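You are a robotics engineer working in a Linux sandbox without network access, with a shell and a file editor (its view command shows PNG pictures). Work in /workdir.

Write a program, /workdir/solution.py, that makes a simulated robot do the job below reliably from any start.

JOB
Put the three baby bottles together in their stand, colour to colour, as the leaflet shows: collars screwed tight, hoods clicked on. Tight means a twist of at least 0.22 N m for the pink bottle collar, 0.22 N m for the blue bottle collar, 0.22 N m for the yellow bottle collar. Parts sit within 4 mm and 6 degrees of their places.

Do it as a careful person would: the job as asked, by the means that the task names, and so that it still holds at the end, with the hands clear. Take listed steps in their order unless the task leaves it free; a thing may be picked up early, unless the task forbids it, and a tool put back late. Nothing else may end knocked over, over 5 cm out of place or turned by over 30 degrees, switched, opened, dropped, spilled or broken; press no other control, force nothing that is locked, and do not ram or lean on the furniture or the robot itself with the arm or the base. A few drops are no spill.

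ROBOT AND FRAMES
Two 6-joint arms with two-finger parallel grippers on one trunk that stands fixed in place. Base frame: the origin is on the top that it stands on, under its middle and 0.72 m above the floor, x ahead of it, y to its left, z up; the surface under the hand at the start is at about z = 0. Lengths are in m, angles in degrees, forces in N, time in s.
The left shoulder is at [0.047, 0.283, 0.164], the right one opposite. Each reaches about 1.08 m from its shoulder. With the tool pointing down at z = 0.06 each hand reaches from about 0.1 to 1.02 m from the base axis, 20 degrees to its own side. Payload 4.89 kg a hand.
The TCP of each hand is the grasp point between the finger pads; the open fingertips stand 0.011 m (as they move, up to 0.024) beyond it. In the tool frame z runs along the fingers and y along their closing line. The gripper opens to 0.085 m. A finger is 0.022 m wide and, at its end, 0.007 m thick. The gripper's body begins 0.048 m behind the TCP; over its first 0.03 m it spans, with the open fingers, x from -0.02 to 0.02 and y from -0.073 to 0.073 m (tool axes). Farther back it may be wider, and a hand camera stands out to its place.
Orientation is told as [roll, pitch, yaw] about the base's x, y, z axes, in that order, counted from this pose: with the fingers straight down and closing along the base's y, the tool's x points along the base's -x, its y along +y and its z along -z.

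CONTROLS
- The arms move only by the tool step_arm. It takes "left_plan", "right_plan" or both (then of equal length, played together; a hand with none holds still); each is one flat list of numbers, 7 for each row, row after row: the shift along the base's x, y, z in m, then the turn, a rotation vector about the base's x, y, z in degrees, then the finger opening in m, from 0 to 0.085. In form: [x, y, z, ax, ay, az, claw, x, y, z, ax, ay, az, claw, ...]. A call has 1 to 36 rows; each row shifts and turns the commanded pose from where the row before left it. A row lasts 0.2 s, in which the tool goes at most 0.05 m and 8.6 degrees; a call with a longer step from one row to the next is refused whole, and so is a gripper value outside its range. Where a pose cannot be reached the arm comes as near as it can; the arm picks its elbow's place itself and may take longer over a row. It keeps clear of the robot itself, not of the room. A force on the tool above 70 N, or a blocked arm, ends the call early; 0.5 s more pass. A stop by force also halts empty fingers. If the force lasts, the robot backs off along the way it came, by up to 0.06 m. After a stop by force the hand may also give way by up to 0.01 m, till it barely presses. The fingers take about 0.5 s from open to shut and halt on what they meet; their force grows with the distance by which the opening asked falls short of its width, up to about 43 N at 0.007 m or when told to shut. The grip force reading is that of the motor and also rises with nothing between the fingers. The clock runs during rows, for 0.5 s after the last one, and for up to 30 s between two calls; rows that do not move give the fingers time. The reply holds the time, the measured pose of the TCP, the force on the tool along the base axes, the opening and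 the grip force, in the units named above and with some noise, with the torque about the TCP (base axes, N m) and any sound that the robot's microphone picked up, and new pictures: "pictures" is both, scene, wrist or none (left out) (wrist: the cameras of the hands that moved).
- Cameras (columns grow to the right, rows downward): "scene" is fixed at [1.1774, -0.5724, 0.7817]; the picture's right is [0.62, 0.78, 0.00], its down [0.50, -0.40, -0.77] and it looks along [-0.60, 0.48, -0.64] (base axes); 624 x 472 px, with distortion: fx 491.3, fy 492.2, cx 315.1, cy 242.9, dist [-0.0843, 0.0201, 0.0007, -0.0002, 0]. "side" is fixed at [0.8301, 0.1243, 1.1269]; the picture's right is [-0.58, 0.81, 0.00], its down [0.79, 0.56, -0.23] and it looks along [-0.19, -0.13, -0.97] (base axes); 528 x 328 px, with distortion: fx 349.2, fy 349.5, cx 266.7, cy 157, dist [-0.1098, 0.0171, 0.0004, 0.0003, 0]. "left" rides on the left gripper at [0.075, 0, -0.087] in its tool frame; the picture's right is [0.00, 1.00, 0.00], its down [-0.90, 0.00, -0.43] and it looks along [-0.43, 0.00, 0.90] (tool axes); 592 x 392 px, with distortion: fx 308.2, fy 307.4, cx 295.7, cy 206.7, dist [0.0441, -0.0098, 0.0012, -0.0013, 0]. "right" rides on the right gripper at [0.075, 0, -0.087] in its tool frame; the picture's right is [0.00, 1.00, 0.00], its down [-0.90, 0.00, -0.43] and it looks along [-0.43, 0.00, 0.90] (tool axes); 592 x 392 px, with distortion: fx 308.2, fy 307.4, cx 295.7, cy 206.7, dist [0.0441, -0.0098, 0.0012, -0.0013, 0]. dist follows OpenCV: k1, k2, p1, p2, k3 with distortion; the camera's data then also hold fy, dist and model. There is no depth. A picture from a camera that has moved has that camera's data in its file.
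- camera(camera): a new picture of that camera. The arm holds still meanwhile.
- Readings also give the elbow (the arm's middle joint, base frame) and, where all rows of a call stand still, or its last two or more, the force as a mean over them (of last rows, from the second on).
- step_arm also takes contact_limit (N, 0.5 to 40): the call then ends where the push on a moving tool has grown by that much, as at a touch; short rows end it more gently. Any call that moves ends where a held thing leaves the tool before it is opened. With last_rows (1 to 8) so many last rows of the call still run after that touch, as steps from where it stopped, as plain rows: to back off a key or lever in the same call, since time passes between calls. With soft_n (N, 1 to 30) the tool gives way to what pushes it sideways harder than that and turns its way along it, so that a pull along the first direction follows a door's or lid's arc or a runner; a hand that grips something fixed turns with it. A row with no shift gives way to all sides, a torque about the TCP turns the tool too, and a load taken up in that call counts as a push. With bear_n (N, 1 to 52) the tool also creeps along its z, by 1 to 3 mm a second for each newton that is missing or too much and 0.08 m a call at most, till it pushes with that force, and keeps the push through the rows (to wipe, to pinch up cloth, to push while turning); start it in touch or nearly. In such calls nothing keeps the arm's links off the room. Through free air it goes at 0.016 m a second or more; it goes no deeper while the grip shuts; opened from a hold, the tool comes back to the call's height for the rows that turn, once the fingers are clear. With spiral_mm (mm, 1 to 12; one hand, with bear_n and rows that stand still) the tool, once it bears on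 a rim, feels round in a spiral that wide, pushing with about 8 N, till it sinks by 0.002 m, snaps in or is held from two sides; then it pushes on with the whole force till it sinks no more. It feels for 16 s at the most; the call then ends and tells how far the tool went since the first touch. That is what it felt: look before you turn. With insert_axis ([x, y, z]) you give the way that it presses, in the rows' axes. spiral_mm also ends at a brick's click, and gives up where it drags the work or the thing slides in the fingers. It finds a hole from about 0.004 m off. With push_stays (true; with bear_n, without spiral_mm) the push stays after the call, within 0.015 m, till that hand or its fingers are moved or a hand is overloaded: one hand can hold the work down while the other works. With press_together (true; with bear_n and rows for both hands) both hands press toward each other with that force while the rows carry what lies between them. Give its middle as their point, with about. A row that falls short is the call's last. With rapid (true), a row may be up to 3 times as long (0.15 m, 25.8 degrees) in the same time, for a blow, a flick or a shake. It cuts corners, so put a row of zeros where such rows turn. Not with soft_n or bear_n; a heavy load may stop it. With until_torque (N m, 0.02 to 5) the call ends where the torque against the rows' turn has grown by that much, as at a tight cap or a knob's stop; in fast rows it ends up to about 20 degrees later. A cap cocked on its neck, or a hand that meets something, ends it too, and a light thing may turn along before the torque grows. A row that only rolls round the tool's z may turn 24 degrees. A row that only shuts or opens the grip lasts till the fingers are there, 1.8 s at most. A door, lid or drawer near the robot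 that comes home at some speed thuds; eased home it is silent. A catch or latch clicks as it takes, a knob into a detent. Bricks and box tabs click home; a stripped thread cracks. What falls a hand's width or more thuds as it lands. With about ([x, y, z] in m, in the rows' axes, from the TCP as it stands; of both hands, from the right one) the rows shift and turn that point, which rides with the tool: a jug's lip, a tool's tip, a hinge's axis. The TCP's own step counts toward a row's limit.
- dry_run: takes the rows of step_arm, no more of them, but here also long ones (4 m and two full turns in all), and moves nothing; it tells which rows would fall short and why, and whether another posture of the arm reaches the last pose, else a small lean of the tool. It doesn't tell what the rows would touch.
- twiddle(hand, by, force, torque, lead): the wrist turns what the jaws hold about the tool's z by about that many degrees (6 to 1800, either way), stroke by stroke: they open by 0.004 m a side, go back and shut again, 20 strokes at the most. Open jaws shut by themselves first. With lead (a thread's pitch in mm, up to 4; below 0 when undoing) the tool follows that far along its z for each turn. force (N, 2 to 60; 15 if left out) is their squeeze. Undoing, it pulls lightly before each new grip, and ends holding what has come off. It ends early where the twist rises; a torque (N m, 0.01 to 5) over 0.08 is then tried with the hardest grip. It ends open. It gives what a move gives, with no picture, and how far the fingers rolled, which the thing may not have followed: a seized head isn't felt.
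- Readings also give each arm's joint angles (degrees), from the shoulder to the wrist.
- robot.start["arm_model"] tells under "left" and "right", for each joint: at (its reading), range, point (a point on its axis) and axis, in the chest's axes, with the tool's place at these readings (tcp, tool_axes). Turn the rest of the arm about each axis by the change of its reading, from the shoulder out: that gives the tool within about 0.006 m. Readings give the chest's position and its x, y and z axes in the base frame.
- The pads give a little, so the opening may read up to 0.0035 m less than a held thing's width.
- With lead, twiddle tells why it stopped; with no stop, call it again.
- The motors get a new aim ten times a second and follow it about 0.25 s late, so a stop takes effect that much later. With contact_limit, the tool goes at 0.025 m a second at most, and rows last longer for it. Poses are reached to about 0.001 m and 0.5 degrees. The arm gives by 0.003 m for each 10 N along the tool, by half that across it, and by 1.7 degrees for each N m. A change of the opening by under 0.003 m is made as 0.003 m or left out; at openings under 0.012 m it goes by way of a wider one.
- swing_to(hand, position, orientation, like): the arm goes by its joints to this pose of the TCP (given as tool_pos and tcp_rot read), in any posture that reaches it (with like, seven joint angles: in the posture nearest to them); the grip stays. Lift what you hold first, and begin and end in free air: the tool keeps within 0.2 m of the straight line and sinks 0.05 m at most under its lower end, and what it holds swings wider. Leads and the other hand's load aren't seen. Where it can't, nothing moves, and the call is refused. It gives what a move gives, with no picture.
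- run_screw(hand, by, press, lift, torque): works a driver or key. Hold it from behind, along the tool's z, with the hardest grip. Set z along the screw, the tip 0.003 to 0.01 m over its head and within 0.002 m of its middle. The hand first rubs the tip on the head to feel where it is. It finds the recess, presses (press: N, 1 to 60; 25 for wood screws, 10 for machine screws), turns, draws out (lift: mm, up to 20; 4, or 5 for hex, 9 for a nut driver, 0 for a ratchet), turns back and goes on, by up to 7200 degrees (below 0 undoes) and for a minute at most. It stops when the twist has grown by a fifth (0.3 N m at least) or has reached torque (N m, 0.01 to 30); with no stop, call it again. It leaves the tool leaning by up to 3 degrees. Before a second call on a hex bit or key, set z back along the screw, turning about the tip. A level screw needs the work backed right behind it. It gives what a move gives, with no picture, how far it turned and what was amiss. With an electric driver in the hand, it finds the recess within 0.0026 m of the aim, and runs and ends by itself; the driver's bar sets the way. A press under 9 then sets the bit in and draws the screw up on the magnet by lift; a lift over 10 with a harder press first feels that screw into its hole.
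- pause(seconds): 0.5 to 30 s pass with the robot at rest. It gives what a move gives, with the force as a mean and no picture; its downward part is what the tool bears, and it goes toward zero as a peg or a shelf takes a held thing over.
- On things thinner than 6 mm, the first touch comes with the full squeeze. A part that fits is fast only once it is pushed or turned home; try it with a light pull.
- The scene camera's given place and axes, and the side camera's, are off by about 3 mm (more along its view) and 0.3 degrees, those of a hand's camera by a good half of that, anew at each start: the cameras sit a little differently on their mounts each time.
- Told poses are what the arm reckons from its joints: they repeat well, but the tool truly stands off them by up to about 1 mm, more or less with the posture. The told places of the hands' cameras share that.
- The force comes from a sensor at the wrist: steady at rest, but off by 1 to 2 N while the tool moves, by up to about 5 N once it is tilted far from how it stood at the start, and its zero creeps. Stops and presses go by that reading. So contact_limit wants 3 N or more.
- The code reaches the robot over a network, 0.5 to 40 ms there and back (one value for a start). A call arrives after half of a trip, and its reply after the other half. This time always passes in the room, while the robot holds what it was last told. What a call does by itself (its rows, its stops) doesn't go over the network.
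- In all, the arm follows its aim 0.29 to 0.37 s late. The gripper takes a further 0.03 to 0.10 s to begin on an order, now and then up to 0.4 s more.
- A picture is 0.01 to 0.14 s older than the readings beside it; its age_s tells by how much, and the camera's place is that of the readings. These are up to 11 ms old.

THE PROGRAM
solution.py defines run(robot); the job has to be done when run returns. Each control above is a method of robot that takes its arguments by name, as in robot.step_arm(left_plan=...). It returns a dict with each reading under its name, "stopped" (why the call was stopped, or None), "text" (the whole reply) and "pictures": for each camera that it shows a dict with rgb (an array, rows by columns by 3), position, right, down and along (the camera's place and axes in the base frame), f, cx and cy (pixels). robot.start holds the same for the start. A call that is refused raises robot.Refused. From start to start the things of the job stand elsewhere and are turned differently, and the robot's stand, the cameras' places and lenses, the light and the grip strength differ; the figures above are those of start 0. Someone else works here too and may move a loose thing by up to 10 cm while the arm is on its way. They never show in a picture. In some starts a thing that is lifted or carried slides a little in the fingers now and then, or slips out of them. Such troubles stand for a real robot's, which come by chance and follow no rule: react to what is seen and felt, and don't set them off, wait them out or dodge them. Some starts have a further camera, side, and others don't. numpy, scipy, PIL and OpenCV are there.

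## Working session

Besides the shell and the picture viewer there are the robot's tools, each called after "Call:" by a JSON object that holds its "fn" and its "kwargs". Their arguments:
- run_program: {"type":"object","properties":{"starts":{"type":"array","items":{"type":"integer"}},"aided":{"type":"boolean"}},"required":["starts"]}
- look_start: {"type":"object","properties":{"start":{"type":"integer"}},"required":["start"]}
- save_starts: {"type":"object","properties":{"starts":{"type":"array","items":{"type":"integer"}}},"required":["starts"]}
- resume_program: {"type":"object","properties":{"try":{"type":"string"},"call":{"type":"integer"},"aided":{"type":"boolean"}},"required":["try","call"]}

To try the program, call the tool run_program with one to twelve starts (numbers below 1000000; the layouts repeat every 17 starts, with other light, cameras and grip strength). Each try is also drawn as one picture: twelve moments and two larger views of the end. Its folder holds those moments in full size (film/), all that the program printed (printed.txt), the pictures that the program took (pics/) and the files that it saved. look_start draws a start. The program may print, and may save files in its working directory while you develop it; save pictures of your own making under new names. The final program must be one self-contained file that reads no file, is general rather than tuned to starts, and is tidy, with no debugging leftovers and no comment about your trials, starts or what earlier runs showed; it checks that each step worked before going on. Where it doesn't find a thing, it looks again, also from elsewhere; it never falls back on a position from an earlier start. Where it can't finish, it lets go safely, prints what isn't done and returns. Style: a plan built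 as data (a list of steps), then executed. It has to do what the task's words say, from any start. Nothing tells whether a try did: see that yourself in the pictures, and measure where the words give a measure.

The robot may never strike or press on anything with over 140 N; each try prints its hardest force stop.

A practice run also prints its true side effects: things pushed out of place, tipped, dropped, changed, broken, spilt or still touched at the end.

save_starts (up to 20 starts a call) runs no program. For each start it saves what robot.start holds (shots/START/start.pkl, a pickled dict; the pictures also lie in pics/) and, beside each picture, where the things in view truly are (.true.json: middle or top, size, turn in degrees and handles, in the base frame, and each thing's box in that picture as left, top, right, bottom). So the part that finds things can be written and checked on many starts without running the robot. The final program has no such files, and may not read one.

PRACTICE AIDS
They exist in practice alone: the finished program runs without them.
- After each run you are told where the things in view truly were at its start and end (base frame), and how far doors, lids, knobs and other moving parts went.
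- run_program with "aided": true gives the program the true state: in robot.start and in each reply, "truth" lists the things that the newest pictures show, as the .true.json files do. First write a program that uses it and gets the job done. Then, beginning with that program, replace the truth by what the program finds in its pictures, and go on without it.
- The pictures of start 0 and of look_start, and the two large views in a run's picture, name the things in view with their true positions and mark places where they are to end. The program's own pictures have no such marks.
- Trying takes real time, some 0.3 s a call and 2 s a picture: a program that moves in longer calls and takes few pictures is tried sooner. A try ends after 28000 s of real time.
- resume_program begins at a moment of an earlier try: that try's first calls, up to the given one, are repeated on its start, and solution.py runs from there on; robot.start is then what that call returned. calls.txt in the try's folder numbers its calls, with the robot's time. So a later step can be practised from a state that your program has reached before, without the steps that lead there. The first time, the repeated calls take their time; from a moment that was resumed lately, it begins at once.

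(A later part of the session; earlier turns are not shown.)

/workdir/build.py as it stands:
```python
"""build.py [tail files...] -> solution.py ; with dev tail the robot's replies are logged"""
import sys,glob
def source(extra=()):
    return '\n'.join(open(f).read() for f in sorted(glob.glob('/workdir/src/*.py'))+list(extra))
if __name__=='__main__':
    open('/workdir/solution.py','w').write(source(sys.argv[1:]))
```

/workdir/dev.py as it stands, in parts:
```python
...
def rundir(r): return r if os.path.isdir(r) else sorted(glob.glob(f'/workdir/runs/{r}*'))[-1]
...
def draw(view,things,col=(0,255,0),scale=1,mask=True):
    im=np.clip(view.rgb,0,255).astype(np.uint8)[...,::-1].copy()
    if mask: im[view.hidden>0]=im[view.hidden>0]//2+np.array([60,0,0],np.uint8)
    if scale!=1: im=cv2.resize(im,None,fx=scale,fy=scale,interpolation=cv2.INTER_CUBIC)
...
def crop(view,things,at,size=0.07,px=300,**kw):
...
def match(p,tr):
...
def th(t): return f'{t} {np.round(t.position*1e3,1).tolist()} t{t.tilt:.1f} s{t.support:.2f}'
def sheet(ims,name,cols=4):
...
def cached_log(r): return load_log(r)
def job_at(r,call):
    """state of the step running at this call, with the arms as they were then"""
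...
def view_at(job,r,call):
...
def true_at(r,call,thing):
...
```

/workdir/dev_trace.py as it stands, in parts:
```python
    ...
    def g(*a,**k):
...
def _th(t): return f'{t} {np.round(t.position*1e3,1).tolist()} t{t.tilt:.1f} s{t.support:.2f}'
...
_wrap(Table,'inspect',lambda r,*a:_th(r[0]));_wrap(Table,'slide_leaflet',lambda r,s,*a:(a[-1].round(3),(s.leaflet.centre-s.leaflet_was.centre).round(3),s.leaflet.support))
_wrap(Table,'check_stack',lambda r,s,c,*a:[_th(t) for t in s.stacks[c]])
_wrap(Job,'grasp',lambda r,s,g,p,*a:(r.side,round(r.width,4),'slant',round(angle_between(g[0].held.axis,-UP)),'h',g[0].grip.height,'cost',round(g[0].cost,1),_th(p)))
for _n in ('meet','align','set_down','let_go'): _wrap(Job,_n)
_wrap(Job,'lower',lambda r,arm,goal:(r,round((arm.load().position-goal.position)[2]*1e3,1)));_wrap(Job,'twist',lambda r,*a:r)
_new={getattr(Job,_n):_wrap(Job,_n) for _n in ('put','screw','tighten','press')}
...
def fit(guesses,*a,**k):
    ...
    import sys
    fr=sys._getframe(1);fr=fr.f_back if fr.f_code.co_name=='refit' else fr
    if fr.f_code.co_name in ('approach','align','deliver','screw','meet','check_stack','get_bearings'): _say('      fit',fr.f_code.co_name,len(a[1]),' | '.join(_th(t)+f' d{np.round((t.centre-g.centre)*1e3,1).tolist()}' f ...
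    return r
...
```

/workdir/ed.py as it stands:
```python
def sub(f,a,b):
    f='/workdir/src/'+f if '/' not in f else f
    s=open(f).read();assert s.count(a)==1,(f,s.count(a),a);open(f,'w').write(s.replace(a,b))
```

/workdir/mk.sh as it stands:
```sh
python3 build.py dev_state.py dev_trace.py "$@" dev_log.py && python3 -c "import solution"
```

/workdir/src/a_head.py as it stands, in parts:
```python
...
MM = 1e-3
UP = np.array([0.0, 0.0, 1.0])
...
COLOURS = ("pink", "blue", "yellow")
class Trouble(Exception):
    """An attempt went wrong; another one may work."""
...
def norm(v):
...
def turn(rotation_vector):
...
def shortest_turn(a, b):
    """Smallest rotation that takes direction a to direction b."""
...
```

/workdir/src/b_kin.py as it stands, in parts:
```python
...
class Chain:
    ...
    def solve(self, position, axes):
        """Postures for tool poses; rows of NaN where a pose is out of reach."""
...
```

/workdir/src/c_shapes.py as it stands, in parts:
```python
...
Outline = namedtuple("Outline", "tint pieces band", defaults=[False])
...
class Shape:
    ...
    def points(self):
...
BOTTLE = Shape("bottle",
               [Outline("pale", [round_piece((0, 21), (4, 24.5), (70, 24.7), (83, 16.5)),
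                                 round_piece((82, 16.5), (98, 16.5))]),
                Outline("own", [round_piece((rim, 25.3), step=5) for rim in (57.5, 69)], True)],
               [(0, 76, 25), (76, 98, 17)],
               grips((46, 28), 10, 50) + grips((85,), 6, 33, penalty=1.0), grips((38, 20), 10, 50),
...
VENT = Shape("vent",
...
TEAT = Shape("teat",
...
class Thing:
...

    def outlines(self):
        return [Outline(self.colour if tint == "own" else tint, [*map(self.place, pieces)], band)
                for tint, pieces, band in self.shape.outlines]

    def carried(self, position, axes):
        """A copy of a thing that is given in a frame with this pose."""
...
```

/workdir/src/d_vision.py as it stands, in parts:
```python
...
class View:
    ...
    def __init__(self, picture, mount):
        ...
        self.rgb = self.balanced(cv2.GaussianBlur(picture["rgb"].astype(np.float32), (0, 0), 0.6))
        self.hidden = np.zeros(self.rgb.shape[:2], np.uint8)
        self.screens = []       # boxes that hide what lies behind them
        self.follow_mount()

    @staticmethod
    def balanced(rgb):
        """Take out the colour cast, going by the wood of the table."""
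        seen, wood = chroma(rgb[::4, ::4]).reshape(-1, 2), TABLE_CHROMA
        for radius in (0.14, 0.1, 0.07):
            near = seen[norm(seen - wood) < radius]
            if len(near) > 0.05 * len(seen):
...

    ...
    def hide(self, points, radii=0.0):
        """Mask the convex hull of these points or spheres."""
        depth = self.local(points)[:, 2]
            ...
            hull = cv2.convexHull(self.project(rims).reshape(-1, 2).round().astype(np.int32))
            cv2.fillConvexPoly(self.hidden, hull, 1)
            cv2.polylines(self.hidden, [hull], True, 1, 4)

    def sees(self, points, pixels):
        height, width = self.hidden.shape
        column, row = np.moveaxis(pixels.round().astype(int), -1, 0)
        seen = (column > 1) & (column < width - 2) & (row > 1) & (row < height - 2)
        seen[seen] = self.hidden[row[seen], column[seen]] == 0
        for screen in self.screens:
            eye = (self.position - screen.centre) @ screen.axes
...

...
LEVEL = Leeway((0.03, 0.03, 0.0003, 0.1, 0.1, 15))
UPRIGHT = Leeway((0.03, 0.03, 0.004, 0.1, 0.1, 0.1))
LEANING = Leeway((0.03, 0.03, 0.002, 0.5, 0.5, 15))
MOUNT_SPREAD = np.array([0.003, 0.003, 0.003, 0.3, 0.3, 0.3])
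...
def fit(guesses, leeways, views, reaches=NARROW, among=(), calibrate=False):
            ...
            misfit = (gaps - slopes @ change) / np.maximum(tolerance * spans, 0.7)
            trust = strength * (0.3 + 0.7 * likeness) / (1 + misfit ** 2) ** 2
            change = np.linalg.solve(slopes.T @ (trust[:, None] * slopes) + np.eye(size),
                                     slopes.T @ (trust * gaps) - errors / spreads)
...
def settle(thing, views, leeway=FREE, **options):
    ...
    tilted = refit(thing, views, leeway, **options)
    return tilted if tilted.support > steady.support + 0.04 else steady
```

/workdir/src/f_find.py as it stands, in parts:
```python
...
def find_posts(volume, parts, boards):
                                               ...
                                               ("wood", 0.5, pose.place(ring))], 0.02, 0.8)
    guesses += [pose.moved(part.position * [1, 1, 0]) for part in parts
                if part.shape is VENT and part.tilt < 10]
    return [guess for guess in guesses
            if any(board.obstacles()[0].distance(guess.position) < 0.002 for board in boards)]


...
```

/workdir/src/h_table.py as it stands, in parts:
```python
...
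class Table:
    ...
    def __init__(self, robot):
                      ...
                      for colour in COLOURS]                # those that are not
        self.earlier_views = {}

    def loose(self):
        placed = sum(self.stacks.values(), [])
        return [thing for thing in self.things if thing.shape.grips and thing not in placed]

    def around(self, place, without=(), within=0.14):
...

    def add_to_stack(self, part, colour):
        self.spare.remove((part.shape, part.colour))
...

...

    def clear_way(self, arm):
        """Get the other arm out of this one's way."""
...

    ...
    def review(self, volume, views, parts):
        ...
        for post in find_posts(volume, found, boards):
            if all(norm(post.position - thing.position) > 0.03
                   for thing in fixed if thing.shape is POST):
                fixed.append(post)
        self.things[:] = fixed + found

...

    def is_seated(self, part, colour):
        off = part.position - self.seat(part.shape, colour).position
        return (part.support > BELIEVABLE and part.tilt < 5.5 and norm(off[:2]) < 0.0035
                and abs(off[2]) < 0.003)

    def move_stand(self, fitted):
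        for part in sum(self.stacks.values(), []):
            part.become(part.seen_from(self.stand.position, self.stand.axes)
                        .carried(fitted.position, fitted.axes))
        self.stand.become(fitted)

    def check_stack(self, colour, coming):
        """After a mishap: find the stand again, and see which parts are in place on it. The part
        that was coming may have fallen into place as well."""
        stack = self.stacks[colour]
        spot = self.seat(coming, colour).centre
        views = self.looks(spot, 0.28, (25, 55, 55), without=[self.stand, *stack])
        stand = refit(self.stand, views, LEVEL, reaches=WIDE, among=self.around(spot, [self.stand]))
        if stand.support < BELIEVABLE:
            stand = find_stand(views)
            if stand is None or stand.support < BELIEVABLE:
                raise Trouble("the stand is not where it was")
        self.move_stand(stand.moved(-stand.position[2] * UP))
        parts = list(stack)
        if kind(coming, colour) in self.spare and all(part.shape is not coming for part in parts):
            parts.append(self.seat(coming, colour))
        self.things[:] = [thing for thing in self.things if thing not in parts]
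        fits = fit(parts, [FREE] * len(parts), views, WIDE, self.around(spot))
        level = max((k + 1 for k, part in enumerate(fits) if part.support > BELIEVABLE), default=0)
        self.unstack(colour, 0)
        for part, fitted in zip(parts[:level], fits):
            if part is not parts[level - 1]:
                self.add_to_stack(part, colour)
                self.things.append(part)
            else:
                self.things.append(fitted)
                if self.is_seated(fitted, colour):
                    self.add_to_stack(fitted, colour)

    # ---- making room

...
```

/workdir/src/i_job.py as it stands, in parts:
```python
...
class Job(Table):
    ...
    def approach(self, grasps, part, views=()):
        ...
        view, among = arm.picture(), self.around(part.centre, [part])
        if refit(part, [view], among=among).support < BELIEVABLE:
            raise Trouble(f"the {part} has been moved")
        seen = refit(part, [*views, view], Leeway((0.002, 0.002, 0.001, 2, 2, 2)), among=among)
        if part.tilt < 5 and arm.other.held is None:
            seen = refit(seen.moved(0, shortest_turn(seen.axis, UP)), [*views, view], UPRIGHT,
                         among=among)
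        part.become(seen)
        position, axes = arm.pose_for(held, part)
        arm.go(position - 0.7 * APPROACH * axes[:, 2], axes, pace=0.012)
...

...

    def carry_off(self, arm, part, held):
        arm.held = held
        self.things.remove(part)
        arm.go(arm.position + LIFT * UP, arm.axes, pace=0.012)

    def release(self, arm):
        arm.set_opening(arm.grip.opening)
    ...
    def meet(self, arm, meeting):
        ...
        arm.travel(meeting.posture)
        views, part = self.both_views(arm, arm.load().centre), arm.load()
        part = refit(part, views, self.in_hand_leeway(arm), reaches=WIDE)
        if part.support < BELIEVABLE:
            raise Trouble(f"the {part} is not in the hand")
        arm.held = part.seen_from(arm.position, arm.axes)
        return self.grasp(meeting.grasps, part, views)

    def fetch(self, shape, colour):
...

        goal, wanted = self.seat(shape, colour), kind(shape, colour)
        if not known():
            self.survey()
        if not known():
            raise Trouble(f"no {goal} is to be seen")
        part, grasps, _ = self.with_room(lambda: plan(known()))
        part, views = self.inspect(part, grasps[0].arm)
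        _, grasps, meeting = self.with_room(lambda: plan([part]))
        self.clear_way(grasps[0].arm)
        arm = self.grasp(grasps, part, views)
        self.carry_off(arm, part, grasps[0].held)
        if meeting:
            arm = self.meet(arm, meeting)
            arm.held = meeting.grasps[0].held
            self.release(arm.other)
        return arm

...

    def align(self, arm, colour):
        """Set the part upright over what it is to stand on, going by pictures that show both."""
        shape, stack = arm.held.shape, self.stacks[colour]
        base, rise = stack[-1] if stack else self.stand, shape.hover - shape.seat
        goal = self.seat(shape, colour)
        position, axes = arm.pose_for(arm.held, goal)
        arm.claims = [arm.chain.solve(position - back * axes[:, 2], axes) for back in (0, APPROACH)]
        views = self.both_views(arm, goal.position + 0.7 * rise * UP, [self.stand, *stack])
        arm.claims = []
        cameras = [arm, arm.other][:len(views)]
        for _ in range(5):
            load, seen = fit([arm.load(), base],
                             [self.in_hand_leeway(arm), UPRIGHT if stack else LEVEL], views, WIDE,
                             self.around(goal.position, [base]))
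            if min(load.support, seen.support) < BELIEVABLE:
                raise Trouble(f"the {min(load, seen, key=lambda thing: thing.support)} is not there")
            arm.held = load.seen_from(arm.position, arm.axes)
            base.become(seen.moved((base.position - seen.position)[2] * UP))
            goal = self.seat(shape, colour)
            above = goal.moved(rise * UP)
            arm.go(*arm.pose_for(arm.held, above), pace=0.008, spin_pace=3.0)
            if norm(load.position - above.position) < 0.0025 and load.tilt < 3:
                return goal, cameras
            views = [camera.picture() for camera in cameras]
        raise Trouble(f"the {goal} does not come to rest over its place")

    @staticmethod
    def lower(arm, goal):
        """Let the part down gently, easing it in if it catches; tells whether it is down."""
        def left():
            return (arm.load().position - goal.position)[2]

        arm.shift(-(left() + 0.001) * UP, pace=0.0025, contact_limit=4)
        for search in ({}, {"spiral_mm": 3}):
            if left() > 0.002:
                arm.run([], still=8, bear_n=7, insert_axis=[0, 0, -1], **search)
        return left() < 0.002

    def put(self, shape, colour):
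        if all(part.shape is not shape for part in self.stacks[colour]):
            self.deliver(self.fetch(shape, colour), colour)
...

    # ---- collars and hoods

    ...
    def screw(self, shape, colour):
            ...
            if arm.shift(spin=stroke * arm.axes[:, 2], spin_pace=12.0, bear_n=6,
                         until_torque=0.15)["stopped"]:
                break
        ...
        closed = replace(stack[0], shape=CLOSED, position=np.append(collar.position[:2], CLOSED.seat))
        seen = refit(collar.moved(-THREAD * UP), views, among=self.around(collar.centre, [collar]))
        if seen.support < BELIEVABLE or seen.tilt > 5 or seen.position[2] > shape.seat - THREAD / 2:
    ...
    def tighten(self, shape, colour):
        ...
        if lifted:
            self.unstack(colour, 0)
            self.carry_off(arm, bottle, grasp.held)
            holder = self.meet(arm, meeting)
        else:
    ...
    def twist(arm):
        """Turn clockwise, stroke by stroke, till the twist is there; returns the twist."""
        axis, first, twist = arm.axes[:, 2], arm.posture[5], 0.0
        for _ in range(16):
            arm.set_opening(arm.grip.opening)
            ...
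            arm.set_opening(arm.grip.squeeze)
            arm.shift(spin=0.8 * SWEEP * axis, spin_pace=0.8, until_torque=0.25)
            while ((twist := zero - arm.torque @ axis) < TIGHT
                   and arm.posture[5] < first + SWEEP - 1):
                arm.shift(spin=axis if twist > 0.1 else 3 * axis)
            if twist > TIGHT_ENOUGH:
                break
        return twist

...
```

View /workdir/v/a.png

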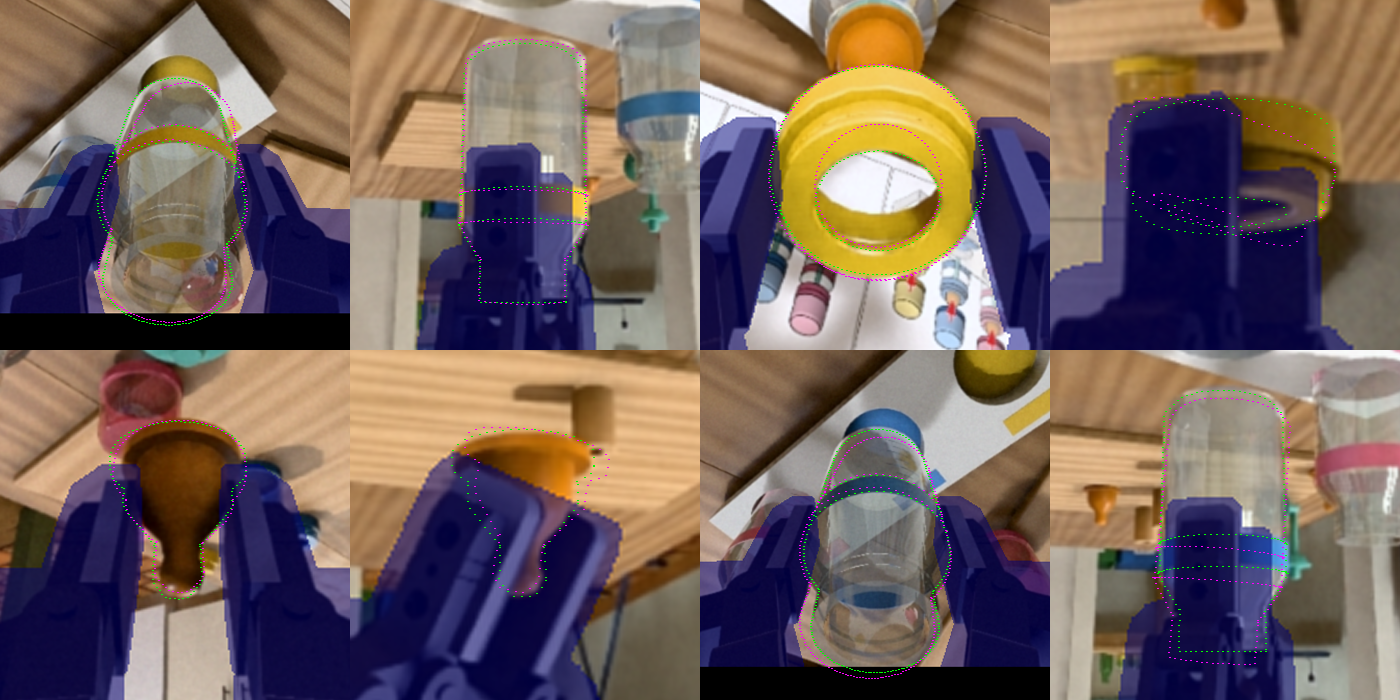

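```bash
cd /workdir && python3 - <<'EOF'
from ed import sub
sub('d_vision.py','''        self.hidden = np.zeros(self.rgb.shape[:2], np.uint8)
''','''        self.hidden_from = np.full(self.rgb.shape[:2], np.inf, np.float32)      # a depth
''')
sub('d_vision.py','''        """Mask the convex hull of these points or spheres."""''','''        """Mask what lies behind the convex hull of these points or spheres."""''')
sub('d_vision.py','''            cv2.fillConvexPoly(self.hidden, hull, 1)
            cv2.polylines(self.hidden, [hull], True, 1, 4)
''','''            mask = cv2.fillConvexPoly(np.zeros(self.hidden_from.shape, np.uint8), hull, 1)
            np.minimum(self.hidden_from, np.min(depth - radii), out=self.hidden_from,
                       where=cv2.polylines(mask, [hull], True, 1, 4) > 0)
''')
sub('d_vision.py','''        height, width = self.hidden.shape
''','''        height, width = self.hidden_from.shape
''')
sub('d_vision.py','''        seen[seen] = self.hidden[row[seen], column[seen]] == 0
''','''        seen[seen] = self.hidden_from[row[seen], column[seen]] > self.local(points[seen])[:, 2]
''')
s=open('dev.py').read().replace("view.hidden>0","view.hidden_from<9");open('dev.py','w').write(s)
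s=open('t26.py').read()
s=s[:s.index("        a=refit")]+'''        out=[]
        for wrong in (0,8,-8,16):
            h=g.moved(0,turn(wrong*arm.axes[:,1]))
            a=refit(h,vs,lw._replace(spread=(.005,.001,.005,.1,.1,.1)),reaches=WIDE,among=among);b=refit(h,vs,lw,reaches=WIDE,among=among)
            out.append('%.2f %.2f t%4.1f'%(a.support,b.support,b.tilt)+(' e%.1f'%norm(true_at(r,cs[1],a)[0][:2]) if not wrong else ''))
        print(cs[0],' | '.join(out),g)
'''
open('t26.py','w').write(s)
EOF
python3 t26.py 021 bottle vent teat collar hood "closed bottle"
```

```text
51 0.69 0.70 t 1.9 e1.1 | 0.50 0.70 t 1.9 | 0.50 0.70 t 1.8 | 0.42 0.70 t 1.9 pink bottle
77 0.55 0.39 t 5.1 e0.3 | 0.29 0.46 t 4.7 | 0.37 0.46 t 4.4 | 0.27 0.38 t 4.9 blue bottle
102 0.49 0.54 t 4.5 e1.9 | 0.25 0.55 t 4.8 | 0.32 0.52 t 4.0 | 0.24 0.52 t 3.9 yellow bottle
126 0.84 0.81 t 0.7 e0.9 | 0.39 0.81 t 0.7 | 0.42 0.81 t 0.7 | 0.30 0.81 t 0.7 vent
150 0.82 0.83 t 0.8 e0.2 | 0.39 0.82 t 0.8 | 0.40 0.83 t 0.8 | 0.28 0.82 t 0.8 vent
186 0.79 0.82 t 1.0 e0.9 | 0.36 0.82 t 0.9 | 0.51 0.82 t 1.0 | 0.22 0.82 t 0.9 vent
234 0.83 0.85 t 1.0 e1.0 | 0.72 0.85 t 1.0 | 0.78 0.85 t 1.0 | 0.60 0.85 t 1.1 vent
258 0.56 0.56 t 1.4 e0.8 | 0.51 0.56 t 1.5 | 0.47 0.56 t 1.2 | 0.45 0.56 t 1.7 teat
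282 0.66 0.71 t 2.2 e0.4 | 0.61 0.71 t 2.0 | 0.62 0.71 t 2.5 | 0.51 0.72 t 1.7 teat
306 0.49 0.48 t10.4 e0.8 | 0.43 0.47 t 9.6 | 0.49 0.48 t11.0 | 0.35 0.47 t 9.2 teat
332 0.82 0.83 t 1.0 e0.6 | 0.65 0.83 t 1.0 | 0.70 0.83 t 1.0 | 0.52 0.83 t 1.0 pink collar
394 0.80 0.81 t 0.6 e1.1 | 0.67 0.80 t 0.6 | 0.65 0.81 t 0.6 | 0.44 0.81 t 0.5 blue collar
451 0.40 0.40 t 0.8 e0.9 | 0.32 0.40 t 0.8 | 0.24 0.40 t 0.8 | 0.25 0.40 t 0.8 blue closed bottle
476 0.69 0.62 t19.8 e0.8 | 0.60 0.62 t19.7 | 0.65 0.62 t19.8 | 0.45 0.48 t19.7 yellow collar
493 0.85 0.87 t 2.3 e0.8 | 0.67 0.87 t 2.3 | 0.80 0.87 t 2.4 | 0.59 0.87 t 2.3 yellow collar
561 0.52 0.49 t 7.0 e2.0 | 0.49 0.49 t 7.0 | 0.47 0.48 t 7.0 | 0.46 0.49 t 6.9 pink hood
605 0.66 0.62 t 5.3 e1.5 | 0.58 0.62 t 5.0 | 0.56 0.61 t 5.4 | 0.47 0.62 t 5.0 blue hood
641 0.58 0.62 t 3.3 e1.1 | 0.46 0.60 t 0.7 | 0.59 0.62 t 3.6 | 0.38 0.59 t 0.6 yellow hood
714 0.64 0.64 t 1.6 e0.6 | 0.49 0.65 t 1.6 | 0.51 0.64 t 1.6 | 0.41 0.65 t 1.5 yellow hood
```

```bash
cd /workdir && python3 - <<'EOF'
from ed import sub
sub('d_vision.py','''            trust = strength * (0.3 + 0.7 * likeness) / (1 + misfit ** 2) ** 2
''','''            trust = strength * (0.3 + 0.7 * likeness) / (blur * (1 + misfit ** 2)) ** 2
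''')
EOF
python3 t26.py 021 bottle teat collar hood "closed bottle"
```

```text
51 0.68 0.68 t 1.1 e1.2 | 0.51 0.68 t 1.1 | 0.38 0.68 t 1.1 | 0.37 0.68 t 1.0 pink bottle
77 0.59 0.60 t 0.5 e0.4 | 0.33 0.60 t 0.4 | 0.36 0.59 t 0.5 | 0.24 0.60 t 0.4 blue bottle
102 0.56 0.56 t 0.6 e0.6 | 0.29 0.56 t 0.6 | 0.29 0.55 t 0.6 | 0.25 0.55 t 0.6 yellow bottle
258 0.50 0.51 t 4.0 e0.4 | 0.50 0.52 t 5.3 | 0.48 0.52 t 2.3 | 0.44 0.52 t 7.3 teat
282 0.67 0.68 t 1.8 e0.4 | 0.55 0.68 t 1.1 | 0.61 0.66 t 2.4 | 0.48 0.69 t 0.3 teat
306 0.47 0.49 t 0.3 e1.2 | 0.40 0.46 t 0.4 | 0.47 0.48 t 5.4 | 0.35 0.47 t 1.2 teat
332 0.80 0.82 t 0.9 e0.5 | 0.62 0.81 t 0.7 | 0.68 0.82 t 0.9 | 0.48 0.82 t 0.6 pink collar
394 0.79 0.78 t 0.9 e0.8 | 0.58 0.78 t 0.8 | 0.65 0.78 t 1.1 | 0.50 0.79 t 0.7 blue collar
451 0.41 0.42 t 0.5 e1.0 | 0.30 0.42 t 0.5 | 0.22 0.42 t 0.5 | 0.21 0.43 t 0.6 blue closed bottle
476 0.67 0.63 t19.5 e0.7 | 0.61 0.64 t19.2 | 0.64 0.64 t19.7 | 0.42 0.43 t17.2 yellow collar
493 0.85 0.87 t 2.6 e0.8 | 0.68 0.87 t 2.6 | 0.79 0.87 t 2.7 | 0.59 0.87 t 2.5 yellow collar
561 0.48 0.48 t 7.1 e1.5 | 0.44 0.49 t 7.0 | 0.47 0.48 t 7.2 | 0.42 0.49 t 7.0 pink hood
605 0.59 0.61 t 2.3 e0.5 | 0.54 0.59 t 0.4 | 0.56 0.60 t 5.1 | 0.48 0.58 t 0.4 blue hood
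641 0.55 0.60 t 3.3 e0.3 | 0.43 0.60 t 2.9 | 0.56 0.60 t 3.6 | 0.34 0.60 t 2.8 yellow hood
714 0.61 0.60 t 0.7 e0.9 | 0.49 0.61 t 0.5 | 0.52 0.61 t 0.9 | 0.41 0.61 t 0.2 yellow hood
```

```bash
cd /workdir && python3 - <<'EOF'
from ed import sub
sub('c_shapes.py','''    def outlines(self):
        return [Outline(self.colour if tint == "own" else tint, [*map(self.place, pieces)], band)
                for tint, pieces, band in self.shape.outlines]''','''    def outlines(self):
        """In the base frame. A hole looks dark only close over the table."""
        return [Outline(self.colour if tint == "own" else tint, [*map(self.place, pieces)], band)
                for tint, pieces, band in self.shape.outlines
                if tint != "dark" or self.position[2] < 0.05]''')
sub('d_vision.py','steady.support + 0.04','steady.support + 0.06')
EOF
python3 t26.py 021 collar vent; (python3 t5.py 0 1 2 3 > v/o1.txt 2>&1 & python3 t5.py 4 5 6 7 8 > v/o2.txt 2>&1; wait); cat v/o1.txt v/o2.txt
```

```text
126 0.83 0.82 t 0.3 e0.8 | 0.36 0.83 t 0.3 | 0.38 0.82 t 0.5 | 0.26 0.82 t 0.3 vent
150 0.81 0.82 t 0.3 e0.1 | 0.36 0.82 t 0.3 | 0.40 0.82 t 0.3 | 0.24 0.82 t 0.3 vent
186 0.80 0.82 t 1.0 e1.0 | 0.34 0.82 t 0.9 | 0.49 0.82 t 1.0 | 0.16 0.82 t 0.8 vent
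234 0.83 0.85 t 0.8 e0.2 | 0.71 0.85 t 0.9 | 0.77 0.85 t 0.7 | 0.60 0.85 t 1.1 vent
332 0.84 0.86 t 1.8 e0.5 | 0.68 0.85 t 2.3 | 0.75 0.84 t 2.9 | 0.47 0.86 t 2.1 pink collar
394 0.83 0.85 t 3.4 e0.9 | 0.58 0.85 t 2.9 | 0.83 0.85 t 3.8 | 0.37 0.85 t 2.6 blue collar
476 0.79 0.79 t 1.7 e0.8 | 0.67 0.78 t 3.0 | 0.71 0.78 t 0.6 | 0.66 0.75 t 4.5 yellow collar
493 0.86 0.89 t 2.8 e1.0 | 0.76 0.89 t 2.7 | 0.80 0.89 t 2.9 | 0.74 0.89 t 2.5 yellow collar
016_start17 15 3 [] ghost [('yellow hood', [0.38, 0.68, 0.02], 0.33)]
016_start18 15 3 ['blue bottle e=4 t1/0 0.73 <blue bottle 162 0.10>', 'teat e=5 t13/0 0.66 <teat 127 0.57>', 'teat e=4 t27/21 0.55 <teat 112 0.38>'] ghost [('yellow collar', [0.36, -0.39, 0.03], 0.39)]
016_start19 15 3 [] ghost [('yellow collar', [0.89, 0.51, 0.03], 0.31)]
016_start21 15 3 ['blue bottle e=4 t90/91 0.78 <blue collar 35 0.31>'] ghost [('teat', [0.7, -0.62, 0.02], 0.32)]
016_start24 15 3 ['teat e=3 t17/37 0.54 <teat 119 0.45>'] ghost [('teat', [0.71, 0.04, 0.01], 0.27)]
016_start25 15 3 [] ghost [('teat', [0.48, 0.68, 0.03], 0.28)]
016_start30 15 3 ['teat e=4 t13/25 0.38 <pink collar 32 0.13>'] ghost [('vent', [0.23, -0.09, 0.03], 0.32)]
016_start33 15 3 ['yellow collar e=6 t11/18 0.36 <yellow collar 128 0.34>'] ghost [('teat', [0.58, -0.61, 0.03], 0.39)]
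015_start11 15 3 [] ghost [('pink hood', [0.44, 0.0, 0.04], 0.35)]
```

```bash
cd /workdir && cat > t28.py <<'EOF'
from dev import *
import re
r=sys.argv[1];log=cached_log(r);step=None
SH={s.name:s for s in (BOTTLE,VENT,TEAT,COLLAR,HOOD,CLOSED)}
for line in open(rundir(r)+'/trace.txt'):
    if m:=re.match(r'\[(\d+)\] > (?:put|tighten) (.*) (\w+)$',line): shape,col=SH[m[2]],m[3]
    if (m:=re.match(r'\[(\d+)\] > align (\w+)',line)):
        cs=[i for i in range(int(m[1]),int(m[1])+8) if log[i][0]=='camera'][:2]
        job=job_at(r,cs[0]);vs=[view_at(job,r,c) for c in cs];arm=job.arms[m[2]=='right']
        g=Thing(*kind(shape,col),np.zeros(3),np.eye(3));g=g.moved(arm.position+0.02*arm.axes[:,2]-g.centre);e,tilt,c=true_at(r,cs[1],g);g=g.moved(-e/1e3)
        st=refit(job.stand.moved([.003,-.003,0]),vs,LEVEL,reaches=WIDE,among=[g,*job.around(job.stand.centre,[job.stand],.2)])
        ts=true_at(r,cs[1],st) or true_at(r,cs[0],st);out='stand %.2f %s'%(st.support,ts and ts[0][:2].round(1))
        job.move_stand(st.moved(-st.position[2]*UP))
        if job.stacks[col] and shape is not CLOSED:
            b=job.stacks[col][-1];out+=' | before %s'%true_at(r,cs[1],b)[0][:2].round(1)
            for reaches in (NARROW,NARROW[2:]):
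                f=refit(b,vs,Leeway((.002,.002,.001,.1,.1,.1)),reaches=reaches,among=[g,*job.around(b.centre,[b])]);out+=' | %.2f %s'%(f.support,true_at(r,cs[1],f)[0][:2].round(1))
        print(cs[0],g,out)
EOF
python3 t28.py 021
```

```text
51 pink bottle stand 0.81 [-0.4 -0.4]
77 blue bottle stand 0.86 [-0.5  0.1]
102 yellow bottle stand 0.83 [-0. -1.]
126 vent stand 0.78 [-0.5 -0.7] | before [ 0.6 -0.9] | 0.63 [ 0.1 -0.7] | 0.63 [ 0.1 -0.7]
150 vent stand 0.71 [-0.6 -0.8] | before [-0.3 -0.1] | 0.66 [0.  0.2] | 0.66 [0.  0.2]
186 vent stand 0.53 [-0.5 -1. ] | before [ 0.2 -1. ] | 0.61 [-0.4 -0.9] | 0.61 [-0.3 -0.9]
234 vent stand 0.85 [-0.1 -1.2] | before [-0.  -0.9] | 0.75 [ 0.1 -0.1] | 0.75 [ 0.1 -0.1]
258 teat stand 0.60 [-0.3 -0.8] | before [ 0.3 -0.6] | 0.70 [-0.2  0.3] | 0.70 [-0.2  0.3]
282 teat stand 0.73 [-0.4 -0.5] | before [-0.3 -0.1] | 0.70 [-0.6 -0.1] | 0.70 [-0.6 -0.1]
306 teat stand 0.57 [0.6 3. ] | before [0.3 2.7] | 0.87 [-0.1  0.6] | 0.88 [-0.1  0.6]
332 pink collar stand 0.71 [-0.5 -1. ] | before [-0.6 -0.1] | 0.77 [-0.4 -0.3] | 0.77 [-0.4 -0.3]
394 blue collar stand 0.40 [-0.3  0.1] | before [-1.1 -0.4] | 0.71 [-1.   0.4] | 0.71 [-1.   0.3]
451 blue closed bottle stand 0.67 [-0.5 -0.5]
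476 yellow collar stand 0.71 [-0.3 -0.8] | before [-1.1 -1.7] | 0.82 [-0.3 -0.9] | 0.81 [-0.3 -0.9]
493 yellow collar stand 0.75 [-0.1 -0.4] | before [ 0.2 -1.3] | 0.77 [-0.1 -0.3] | 0.77 [-0.1 -0.3]
561 pink hood stand 0.56 [-0.6 -0.4] | before [-0.8 -1.2] | 0.53 [-0.2  0.4] | 0.53 [-0.2  0.4]
605 blue hood stand 0.69 [-0.5 -0.2] | before [-0.7 -0.7] | 0.55 [-0.8 -0.3] | 0.55 [-0.8 -0.3]
641 yellow hood stand 0.65 [-0.3 -0.7] | before [0.4 2.6] | 0.56 [-0.2 -0.7] | 0.41 [ 0.2 -0.3]
714 yellow hood stand 0.61 [-0.3 -0.9] | before [ 0.3 -0.6] | 0.61 [-0.3 -0.1] | 0.61 [-0.3 -0.1]
```

```bash
cd /workdir && python3 - <<'EOF'
from ed import sub
sub('d_vision.py','''UPRIGHT = Leeway((0.03, 0.03, 0.004, 0.1, 0.1, 0.1))
''','''STACKED = Leeway((0.002, 0.002, 0.0003, 0.1, 0.1, 0.1))
''')
s=open('src/h_table.py').read()
a=s.index("    def is_seated(");b=s.index("    # ---- making room")
s=s[:a]+'''    def is_seated(self, part, colour):
        off = part.position - self.seat(part.shape, colour).position
        return (part.support > BELIEVABLE and part.tilt < 5.5 and norm(off[:2]) < 0.0035
                and -THREAD - 0.002 < off[2] < 0.003)

    def move_stand(self, fitted):
        fitted = fitted.moved(-fitted.position[2] * UP)
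        for part in self.stacked():
            part.become(part.seen_from(self.stand.position, self.stand.axes)
                        .carried(fitted.position, fitted.axes))
        self.stand.become(fitted)

    def follow_stand(self, views, among=()):
        """The stand slides easily: refit it, with all that is in it. Tells whether it shows."""
        stand = refit(self.stand, views, LEVEL, reaches=WIDE,
                      among=[*among, *self.around(self.stand.centre, [self.stand], 0.2)])
        if stand.support > BELIEVABLE:
            self.move_stand(stand)
        return stand.support > BELIEVABLE

    def refit_stacked(self, part, views, among=()):
        seen = refit(part, views, STACKED, among=[*among, *self.around(part.centre, [part])])
        if seen.support < BELIEVABLE:
            raise Trouble(f"the {part} is not in its place")
        part.position = np.append(seen.position[:2], part.position[2])

    def check_stack(self, colour, coming):
        """After a mishap: find the stand again, and see which parts are in place on it. The part
        that was coming may have fallen into place as well, or lie askew on top."""
        stack = self.stacks[colour]
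        spot = self.seat(coming, colour).centre
        views = self.looks(spot, 0.28, (25, 55, 55), without=self.stacked() + [self.stand])
        if not self.follow_stand(views):
            stand = find_stand(views)
            if stand is None or stand.support < BELIEVABLE:
                raise Trouble("the stand is not where it was")
            self.move_stand(stand)
        top = self.askew.pop(colour, None)
        if top is None and kind(coming, colour) in self.spare and not self.has(coming, colour):
            top = self.seat(coming, colour)
        self.things[:] = [thing for thing in self.things if thing is not top]
        while top or stack:
            top = top or self.take_off_stack(colour)
            seen = settle(top, views, reaches=WIDE, among=self.around(spot))
            if seen.support > BELIEVABLE + 0.08 and seen.position[2] > top.shape.seat - 0.007:
                return self.add_to_stack(seen, colour)
            top = None

'''+s[b:]
a=s.index("    def add_to_stack(");b=s.index("    def clear_way(")
s=s[:a]+'''    def has(self, shape, colour):
        return any(part.shape is shape for part in self.stacks[colour])

    def add_to_stack(self, part, colour):
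        """Note a part that was seen on top of this stack, in its place or askew."""
        self.things.append(part)
        if self.is_seated(part, colour):
            part.axes, part.position = np.eye(3), np.append(part.centre[:2], part.shape.seat)
            self.spare.remove((part.shape, part.colour))
            self.stacks[colour].append(part)
        else:
            self.askew[colour] = part

    def take_off_stack(self, colour):
        part = self.stacks[colour].pop()
        self.spare.append((part.shape, part.colour))
        self.things.remove(part)
        return part

'''+s[b:]
open('src/h_table.py','w').write(s)
sub('h_table.py','''        self.earlier_views = {}

    def loose(self):
        placed = sum(self.stacks.values(), [])
        return [thing for thing in self.things if thing.shape.grips and thing not in placed]
''','''        self.askew = {}                                     # those that lie on top of a stack
        self.earlier_views = {}

    def stacked(self):
        return sum(self.stacks.values(), list(self.askew.values()))

    def loose(self):
        return [thing for thing in self.things if thing.shape.grips and thing not in self.stacked()]
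''')
sub('h_table.py','''            if all(norm(post.position - thing.position) > 0.03
                   for thing in fixed if thing.shape is POST):
''','''            posts = [thing.position for thing in fixed if thing.shape is POST]
            if len(posts) < len(COLOURS) and all(norm(post.position - p) > 0.03 for p in posts):
''')
sub('f_find.py','''    guesses += [pose.moved(part.position * [1, 1, 0]) for part in parts
                if part.shape is VENT and part.tilt < 10]
''','''    guesses[:0] = [pose.moved(part.position * [1, 1, 0]) for part in parts
                   if part.shape is VENT and part.tilt < 10]
''')
sub('i_job.py','''        if refit(part, [view], among=among).support < BELIEVABLE:
            raise Trouble(f"the {part} has been moved")
        seen = refit(part, [*views, view], Leeway((0.002, 0.002, 0.001, 2, 2, 2)), among=among)
        if part.tilt < 5 and arm.other.held is None:
            seen = refit(seen.moved(0, shortest_turn(seen.axis, UP)), [*views, view], UPRIGHT,
                         among=among)
        part.become(seen)
''','''        if any(part in stack for stack in self.stacks.values()):
            self.refit_stacked(part, [view])
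        elif refit(part, [view], among=among).support < BELIEVABLE:
            raise Trouble(f"the {part} has been moved")
        else:
            if part.tilt < 8 and arm.other.held is None:
                part.become(part.moved(0, shortest_turn(part.axis, UP)))
            part.become(settle(part, [*views, view], among=among))
''')
sub('i_job.py','''    def carry_off(self, arm, part, held):
        arm.held = held
        self.things.remove(part)
        arm.go(arm.position + LIFT * UP, arm.axes, pace=0.012)

''','''    @staticmethod
    def carry_off(arm, held):
        arm.held = held
        arm.go(arm.position + LIFT * UP, arm.axes, pace=0.012)

''')
sub('i_job.py','''        views, part = self.both_views(arm, arm.load().centre), arm.load()
        part = refit(part, views, self.in_hand_leeway(arm), reaches=WIDE)
        if part.support < BELIEVABLE:
            raise Trouble(f"the {part} is not in the hand")
        arm.held = part.seen_from(arm.position, arm.axes)
        return self.grasp(meeting.grasps, part, views)
''','''        views = self.both_views(arm, arm.load().centre)
        return self.grasp(meeting.grasps, self.refit_load(arm, views), views)
''')
sub('i_job.py','''        goal, wanted = self.seat(shape, colour), kind(shape, colour)
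        if not known():
            self.survey()
        if not known():
            raise Trouble(f"no {goal} is to be seen")
        part, grasps, _ = self.with_room(lambda: plan(known()))
        part, views = self.inspect(part, grasps[0].arm)
        _, grasps, meeting = self.with_room(lambda: plan([part]))
        self.clear_way(grasps[0].arm)
        arm = self.grasp(grasps, part, views)
        self.carry_off(arm, part, grasps[0].held)
''','''        goal, wanted = self.seat(shape, colour), kind(shape, colour)
        part, views = self.askew.get(colour), ()
        if part is None:
            if not known():
                self.survey()
            if not known():
                raise Trouble(f"no {goal} is to be seen")
            part, grasps, _ = self.with_room(lambda: plan(known()))
            part, views = self.inspect(part, grasps[0].arm)
        _, grasps, meeting = self.with_room(lambda: plan([part]))
        self.clear_way(grasps[0].arm)
        arm = self.grasp(grasps, part, views)
        self.things.remove(part)
        self.askew.pop(colour, None)
        self.carry_off(arm, grasps[0].held)
''')
sub('i_job.py','''    @staticmethod
    def in_hand_leeway(arm):
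        return Leeway((0.005, 0.0004, 0.005, 1, 10, 1), arm.axes)
''','''    def refit_load(self, arm, views):
        """Measure how a part lies in the hand, as it may have slid or turned between the pads."""
        load = settle(arm.load(), views, Leeway((0.005, 0.0004, 0.005, 1, 10, 1), arm.axes),
                      reaches=WIDE, among=self.around(arm.position))
        if load.support < BELIEVABLE:
            raise Trouble(f"the {load} is not in the hand")
        arm.held = load.seen_from(arm.position, arm.axes)
        return load
''')
s=open('src/i_job.py').read()
a=s.index("    def align(");b=s.index("    # ---- collars and hoods")
s=s[:a]+'''    def align(self, arm, colour):
        """Set the part upright over what it is to stand on, going by pictures that show both."""
        shape, stack = arm.held.shape, self.stacks[colour]
        goal, rise = self.seat(shape, colour), shape.hover - shape.seat
        position, axes = arm.pose_for(arm.held, goal)
        arm.claims = [arm.chain.solve(position - back * axes[:, 2], axes) for back in (0, APPROACH)]
        views = self.both_views(arm, goal.position + 0.7 * rise * UP, [self.stand, *stack])
        arm.claims = []
        cameras = [arm, arm.other][:len(views)]
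        for _ in range(4):
            load = self.refit_load(arm, views)
            if not self.follow_stand(views, [load]) and not stack:
                raise Trouble("the stand is not where it was")
            if stack:
                self.refit_stacked(stack[-1], views, [load])
            goal = self.seat(shape, colour)
            arm.go(*arm.pose_for(arm.held, goal.moved(rise * UP)), pace=0.008, spin_pace=3.0)
            if norm((load.position - goal.position)[:2]) < 0.004 and load.tilt < 4:
                return goal, cameras
            views = [camera.picture() for camera in cameras]
        raise Trouble(f"the {goal} does not come to rest over its place")

    @staticmethod
    def lower(arm, goal):
        """Let the part down gently, easing it in if it catches; tells whether it is down."""
        def left():
            return (arm.load().position - goal.position)[2]

        arm.shift(-(left() + 0.001) * UP, pace=0.0025, contact_limit=4)
        if left() > 0.002:
            arm.run([], still=min(6 + int(left() / MM), 30), bear_n=7, insert_axis=[0, 0, -1])
        if left() > 0.003:
            arm.run([], still=8, bear_n=7, insert_axis=[0, 0, -1], spiral_mm=3)
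        return left() < 0.003

    def put(self, shape, colour):
        if not self.has(shape, colour):
            self.deliver(self.fetch(shape, colour), colour)

    def deliver(self, arm, colour):
        """Stand what the arm holds on the stack of this colour."""
        shape = arm.held.shape
        self.hover(arm, self.seat(shape, colour), shape.hover - shape.seat + 0.015)
        for _ in range(3):
            goal, cameras = self.align(arm, colour)
            if self.lower(arm, goal):
                break
            arm.go(arm.position + (shape.hover - arm.load().position[2]) * UP, arm.axes, pace=0.01)
        else:
            raise Trouble(f"the {goal} does not go into its place")
        self.release(arm)
        views = [camera.picture() for camera in cameras]
        self.follow_stand(views, [goal])
        part = settle(self.seat(shape, colour), views, among=self.around(goal.position))
        if not self.is_seated(part, colour):
            raise Trouble(f"the {part} does not sit right")
        self.add_to_stack(part, colour)
        self.clear_way(arm)

'''+s[b:]
open('src/i_job.py','w').write(s)
sub('i_job.py','until_torque=0.15','until_torque=0.3')
sub('i_job.py','''        seen = refit(collar.moved(-THREAD * UP), views,''','''        seen = settle(collar.moved(-THREAD * UP), views,''')
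sub('i_job.py','''            self.unstack(colour, 0)
            self.carry_off(arm, bottle, grasp.held)
''','''            self.take_off_stack(colour)
            self.carry_off(arm, grasp.held)
''')
sub('i_job.py','''        axis, first, twist = arm.axes[:, 2], arm.posture[5], 0.0
        for _ in range(16):''','''        axis, first = arm.axes[:, 2], arm.posture[5]
        for _ in range(20):''')
sub('i_job.py','''            arm.shift(spin=0.8 * SWEEP * axis, spin_pace=0.8, until_torque=0.25)
            while ((twist := zero - arm.torque @ axis) < TIGHT
                   and arm.posture[5] < first + SWEEP - 1):
                arm.shift(spin=axis if twist > 0.1 else 3 * axis)
            if twist > TIGHT_ENOUGH:
                break
        return twist''','''            arm.shift(spin=(SWEEP - 8) * axis, spin_pace=0.8, until_torque=0.25)
            for _ in range(8):
                arm.shift(spin=axis)
                if (twist := zero - arm.torque @ axis) > TIGHT:
                    break
            if twist > TIGHT_ENOUGH:
                break
        return twist''')
s=open('dev_trace.py').read().replace("fr=sys._getframe(1);fr=fr.f_back if fr.f_code.co_name=='refit' else fr","fr=sys._getframe(1)\n    while fr.f_code.co_name in ('refit','settle'): fr=fr.f_back").replace("'meet','check_stack'","'refit_load','refit_stacked','follow_stand','check_stack'").replace("[_th(t) for t in s.stacks[c]]","([str(t) for t in s.stacks[c]],[_th(t) for t in s.askew.values()])").replace("'h',g[0].grip.height,'cost',round(g[0].cost,1)","'h%.0f cost%.1f'%(g[0].grip.height*1e3,g[0].cost)").replace("(r,round((arm.load().position-goal.position)[2]*1e3,1))","'%s %.1f'%(r,(arm.load().position-goal.position)[2]*1e3)");open('dev_trace.py','w').write(s)
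EOF
cat > t29.py <<'EOF'
from dev import *
r='021'
for call,col,sh in ((622,'blue',HOOD),(667,'yellow',HOOD),(696,'blue',HOOD),(211,'yellow',VENT)):
    cs=[i for i in range(call,call+8) if cached_log(r)[i][0]=='camera'][:3]
    job=job_at(r,call);job.askew={};vs=[view_at(job,r,c) for c in cs]
    job.looks=lambda *a,**k:vs
    top=job.seat(sh,col);print(th(settle(top,vs,reaches=WIDE,among=job.around(top.centre))))
    job.check_stack(col,sh);print([th(t) for t in job.stacks[col]],job.askew)
for cs,col in (((616,617),'blue'),((583,584),'pink')):
    job=job_at(r,cs[0]-2);job.askew={};cs=[i for i in range(cs[0]-3,cs[1]+1) if cached_log(r)[i][0]=='camera'][-2:];vs=[view_at(job,r,c) for c in cs]
    top=job.seat(HOOD,col);print(th(settle(top,vs,among=job.around(top.centre))))
EOF
python3 t29.py; sh mk.sh
```

```text
blue hood [469.4, 25.5, 104.0] t0.0 s0.33
[] {}
yellow hood [390.4, 53.0, 98.5] t29.8 s0.28
['yellow closed bottle [390.1, 53.4, 5.0] t0.0 s0.55'] {}
blue hood [469.5, 25.6, 104.0] t0.0 s0.32
[] {}
vent [390.3, 53.6, 38.3] t0.0 s0.01
['yellow bottle [390.3, 53.6, 5.0] t0.0 s0.66'] {}
blue hood [468.6, 25.0, 103.6] t0.0 s0.47
pink hood [549.9, -4.5, 105.0] t0.0 s0.54
```

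```bash
cd /workdir && cat > t29.py <<'EOF'
from dev import *
r='021';ims=[]
for call,col,sh in ((622,'blue',HOOD),(667,'yellow',HOOD)):
    cs=[i for i in range(call,call+8) if cached_log(r)[i][0]=='camera'][:3]
    job=job_at(r,call);job.askew={};vs=[view_at(job,r,c) for c in cs]
    top=job.seat(sh,col);among=job.around(top.centre);f=settle(top,vs,reaches=WIDE,among=among);print(th(f),th(refit(top,vs,STACKED,among=among)))
    b=job.stacks[col][0];print(th(settle(b,vs,reaches=WIDE,among=job.around(top.centre,[b]))))
    for v in vs:
        for o in f.outlines():
            e=v.edges(o,0.0015,[s for t in among for s in t.obstacles()],[p for t in among for q in t.outlines() if q.tint==o.tint and not q.band for p in q.pieces])
            if e: print(o.band,len(e.points),e.strength.mean().round(2),e.likeness.mean().round(2),np.abs(e.offsets).mean().round(2),end=' | ')
        print()
    ims+=[crop(v,[f],top.centre-.02*UP,.07,400) for v in vs]
sheet(ims,'a',3)
EOF
python3 t29.py
```

```text
blue hood [469.4, 25.5, 104.0] t0.0 s0.33 blue hood [469.3, 25.4, 104.8] t0.0 s0.33
blue closed bottle [469.2, 25.2, 4.7] t0.0 s0.19
False 60 0.9 0.82 0.81 | True 38 0.94 1.0 2.43 | 
False 62 1.0 0.72 0.55 | True 54 0.55 0.87 1.82 | 
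False 63 1.0 0.87 0.59 | True 54 0.4 0.98 2.32 | 
yellow hood [390.4, 53.0, 98.5] t29.8 s0.28 yellow hood [391.8, 58.0, 105.1] t0.0 s0.18
yellow closed bottle [390.0, 53.4, 5.7] t0.0 s0.55
False 70 0.94 0.92 1.61 | 
False 69 0.45 0.22 1.89 | True 58 0.61 0.76 1.59 | 
False 61 0.48 0.56 1.68 | True 65 0.66 0.9 1.33 | 
```

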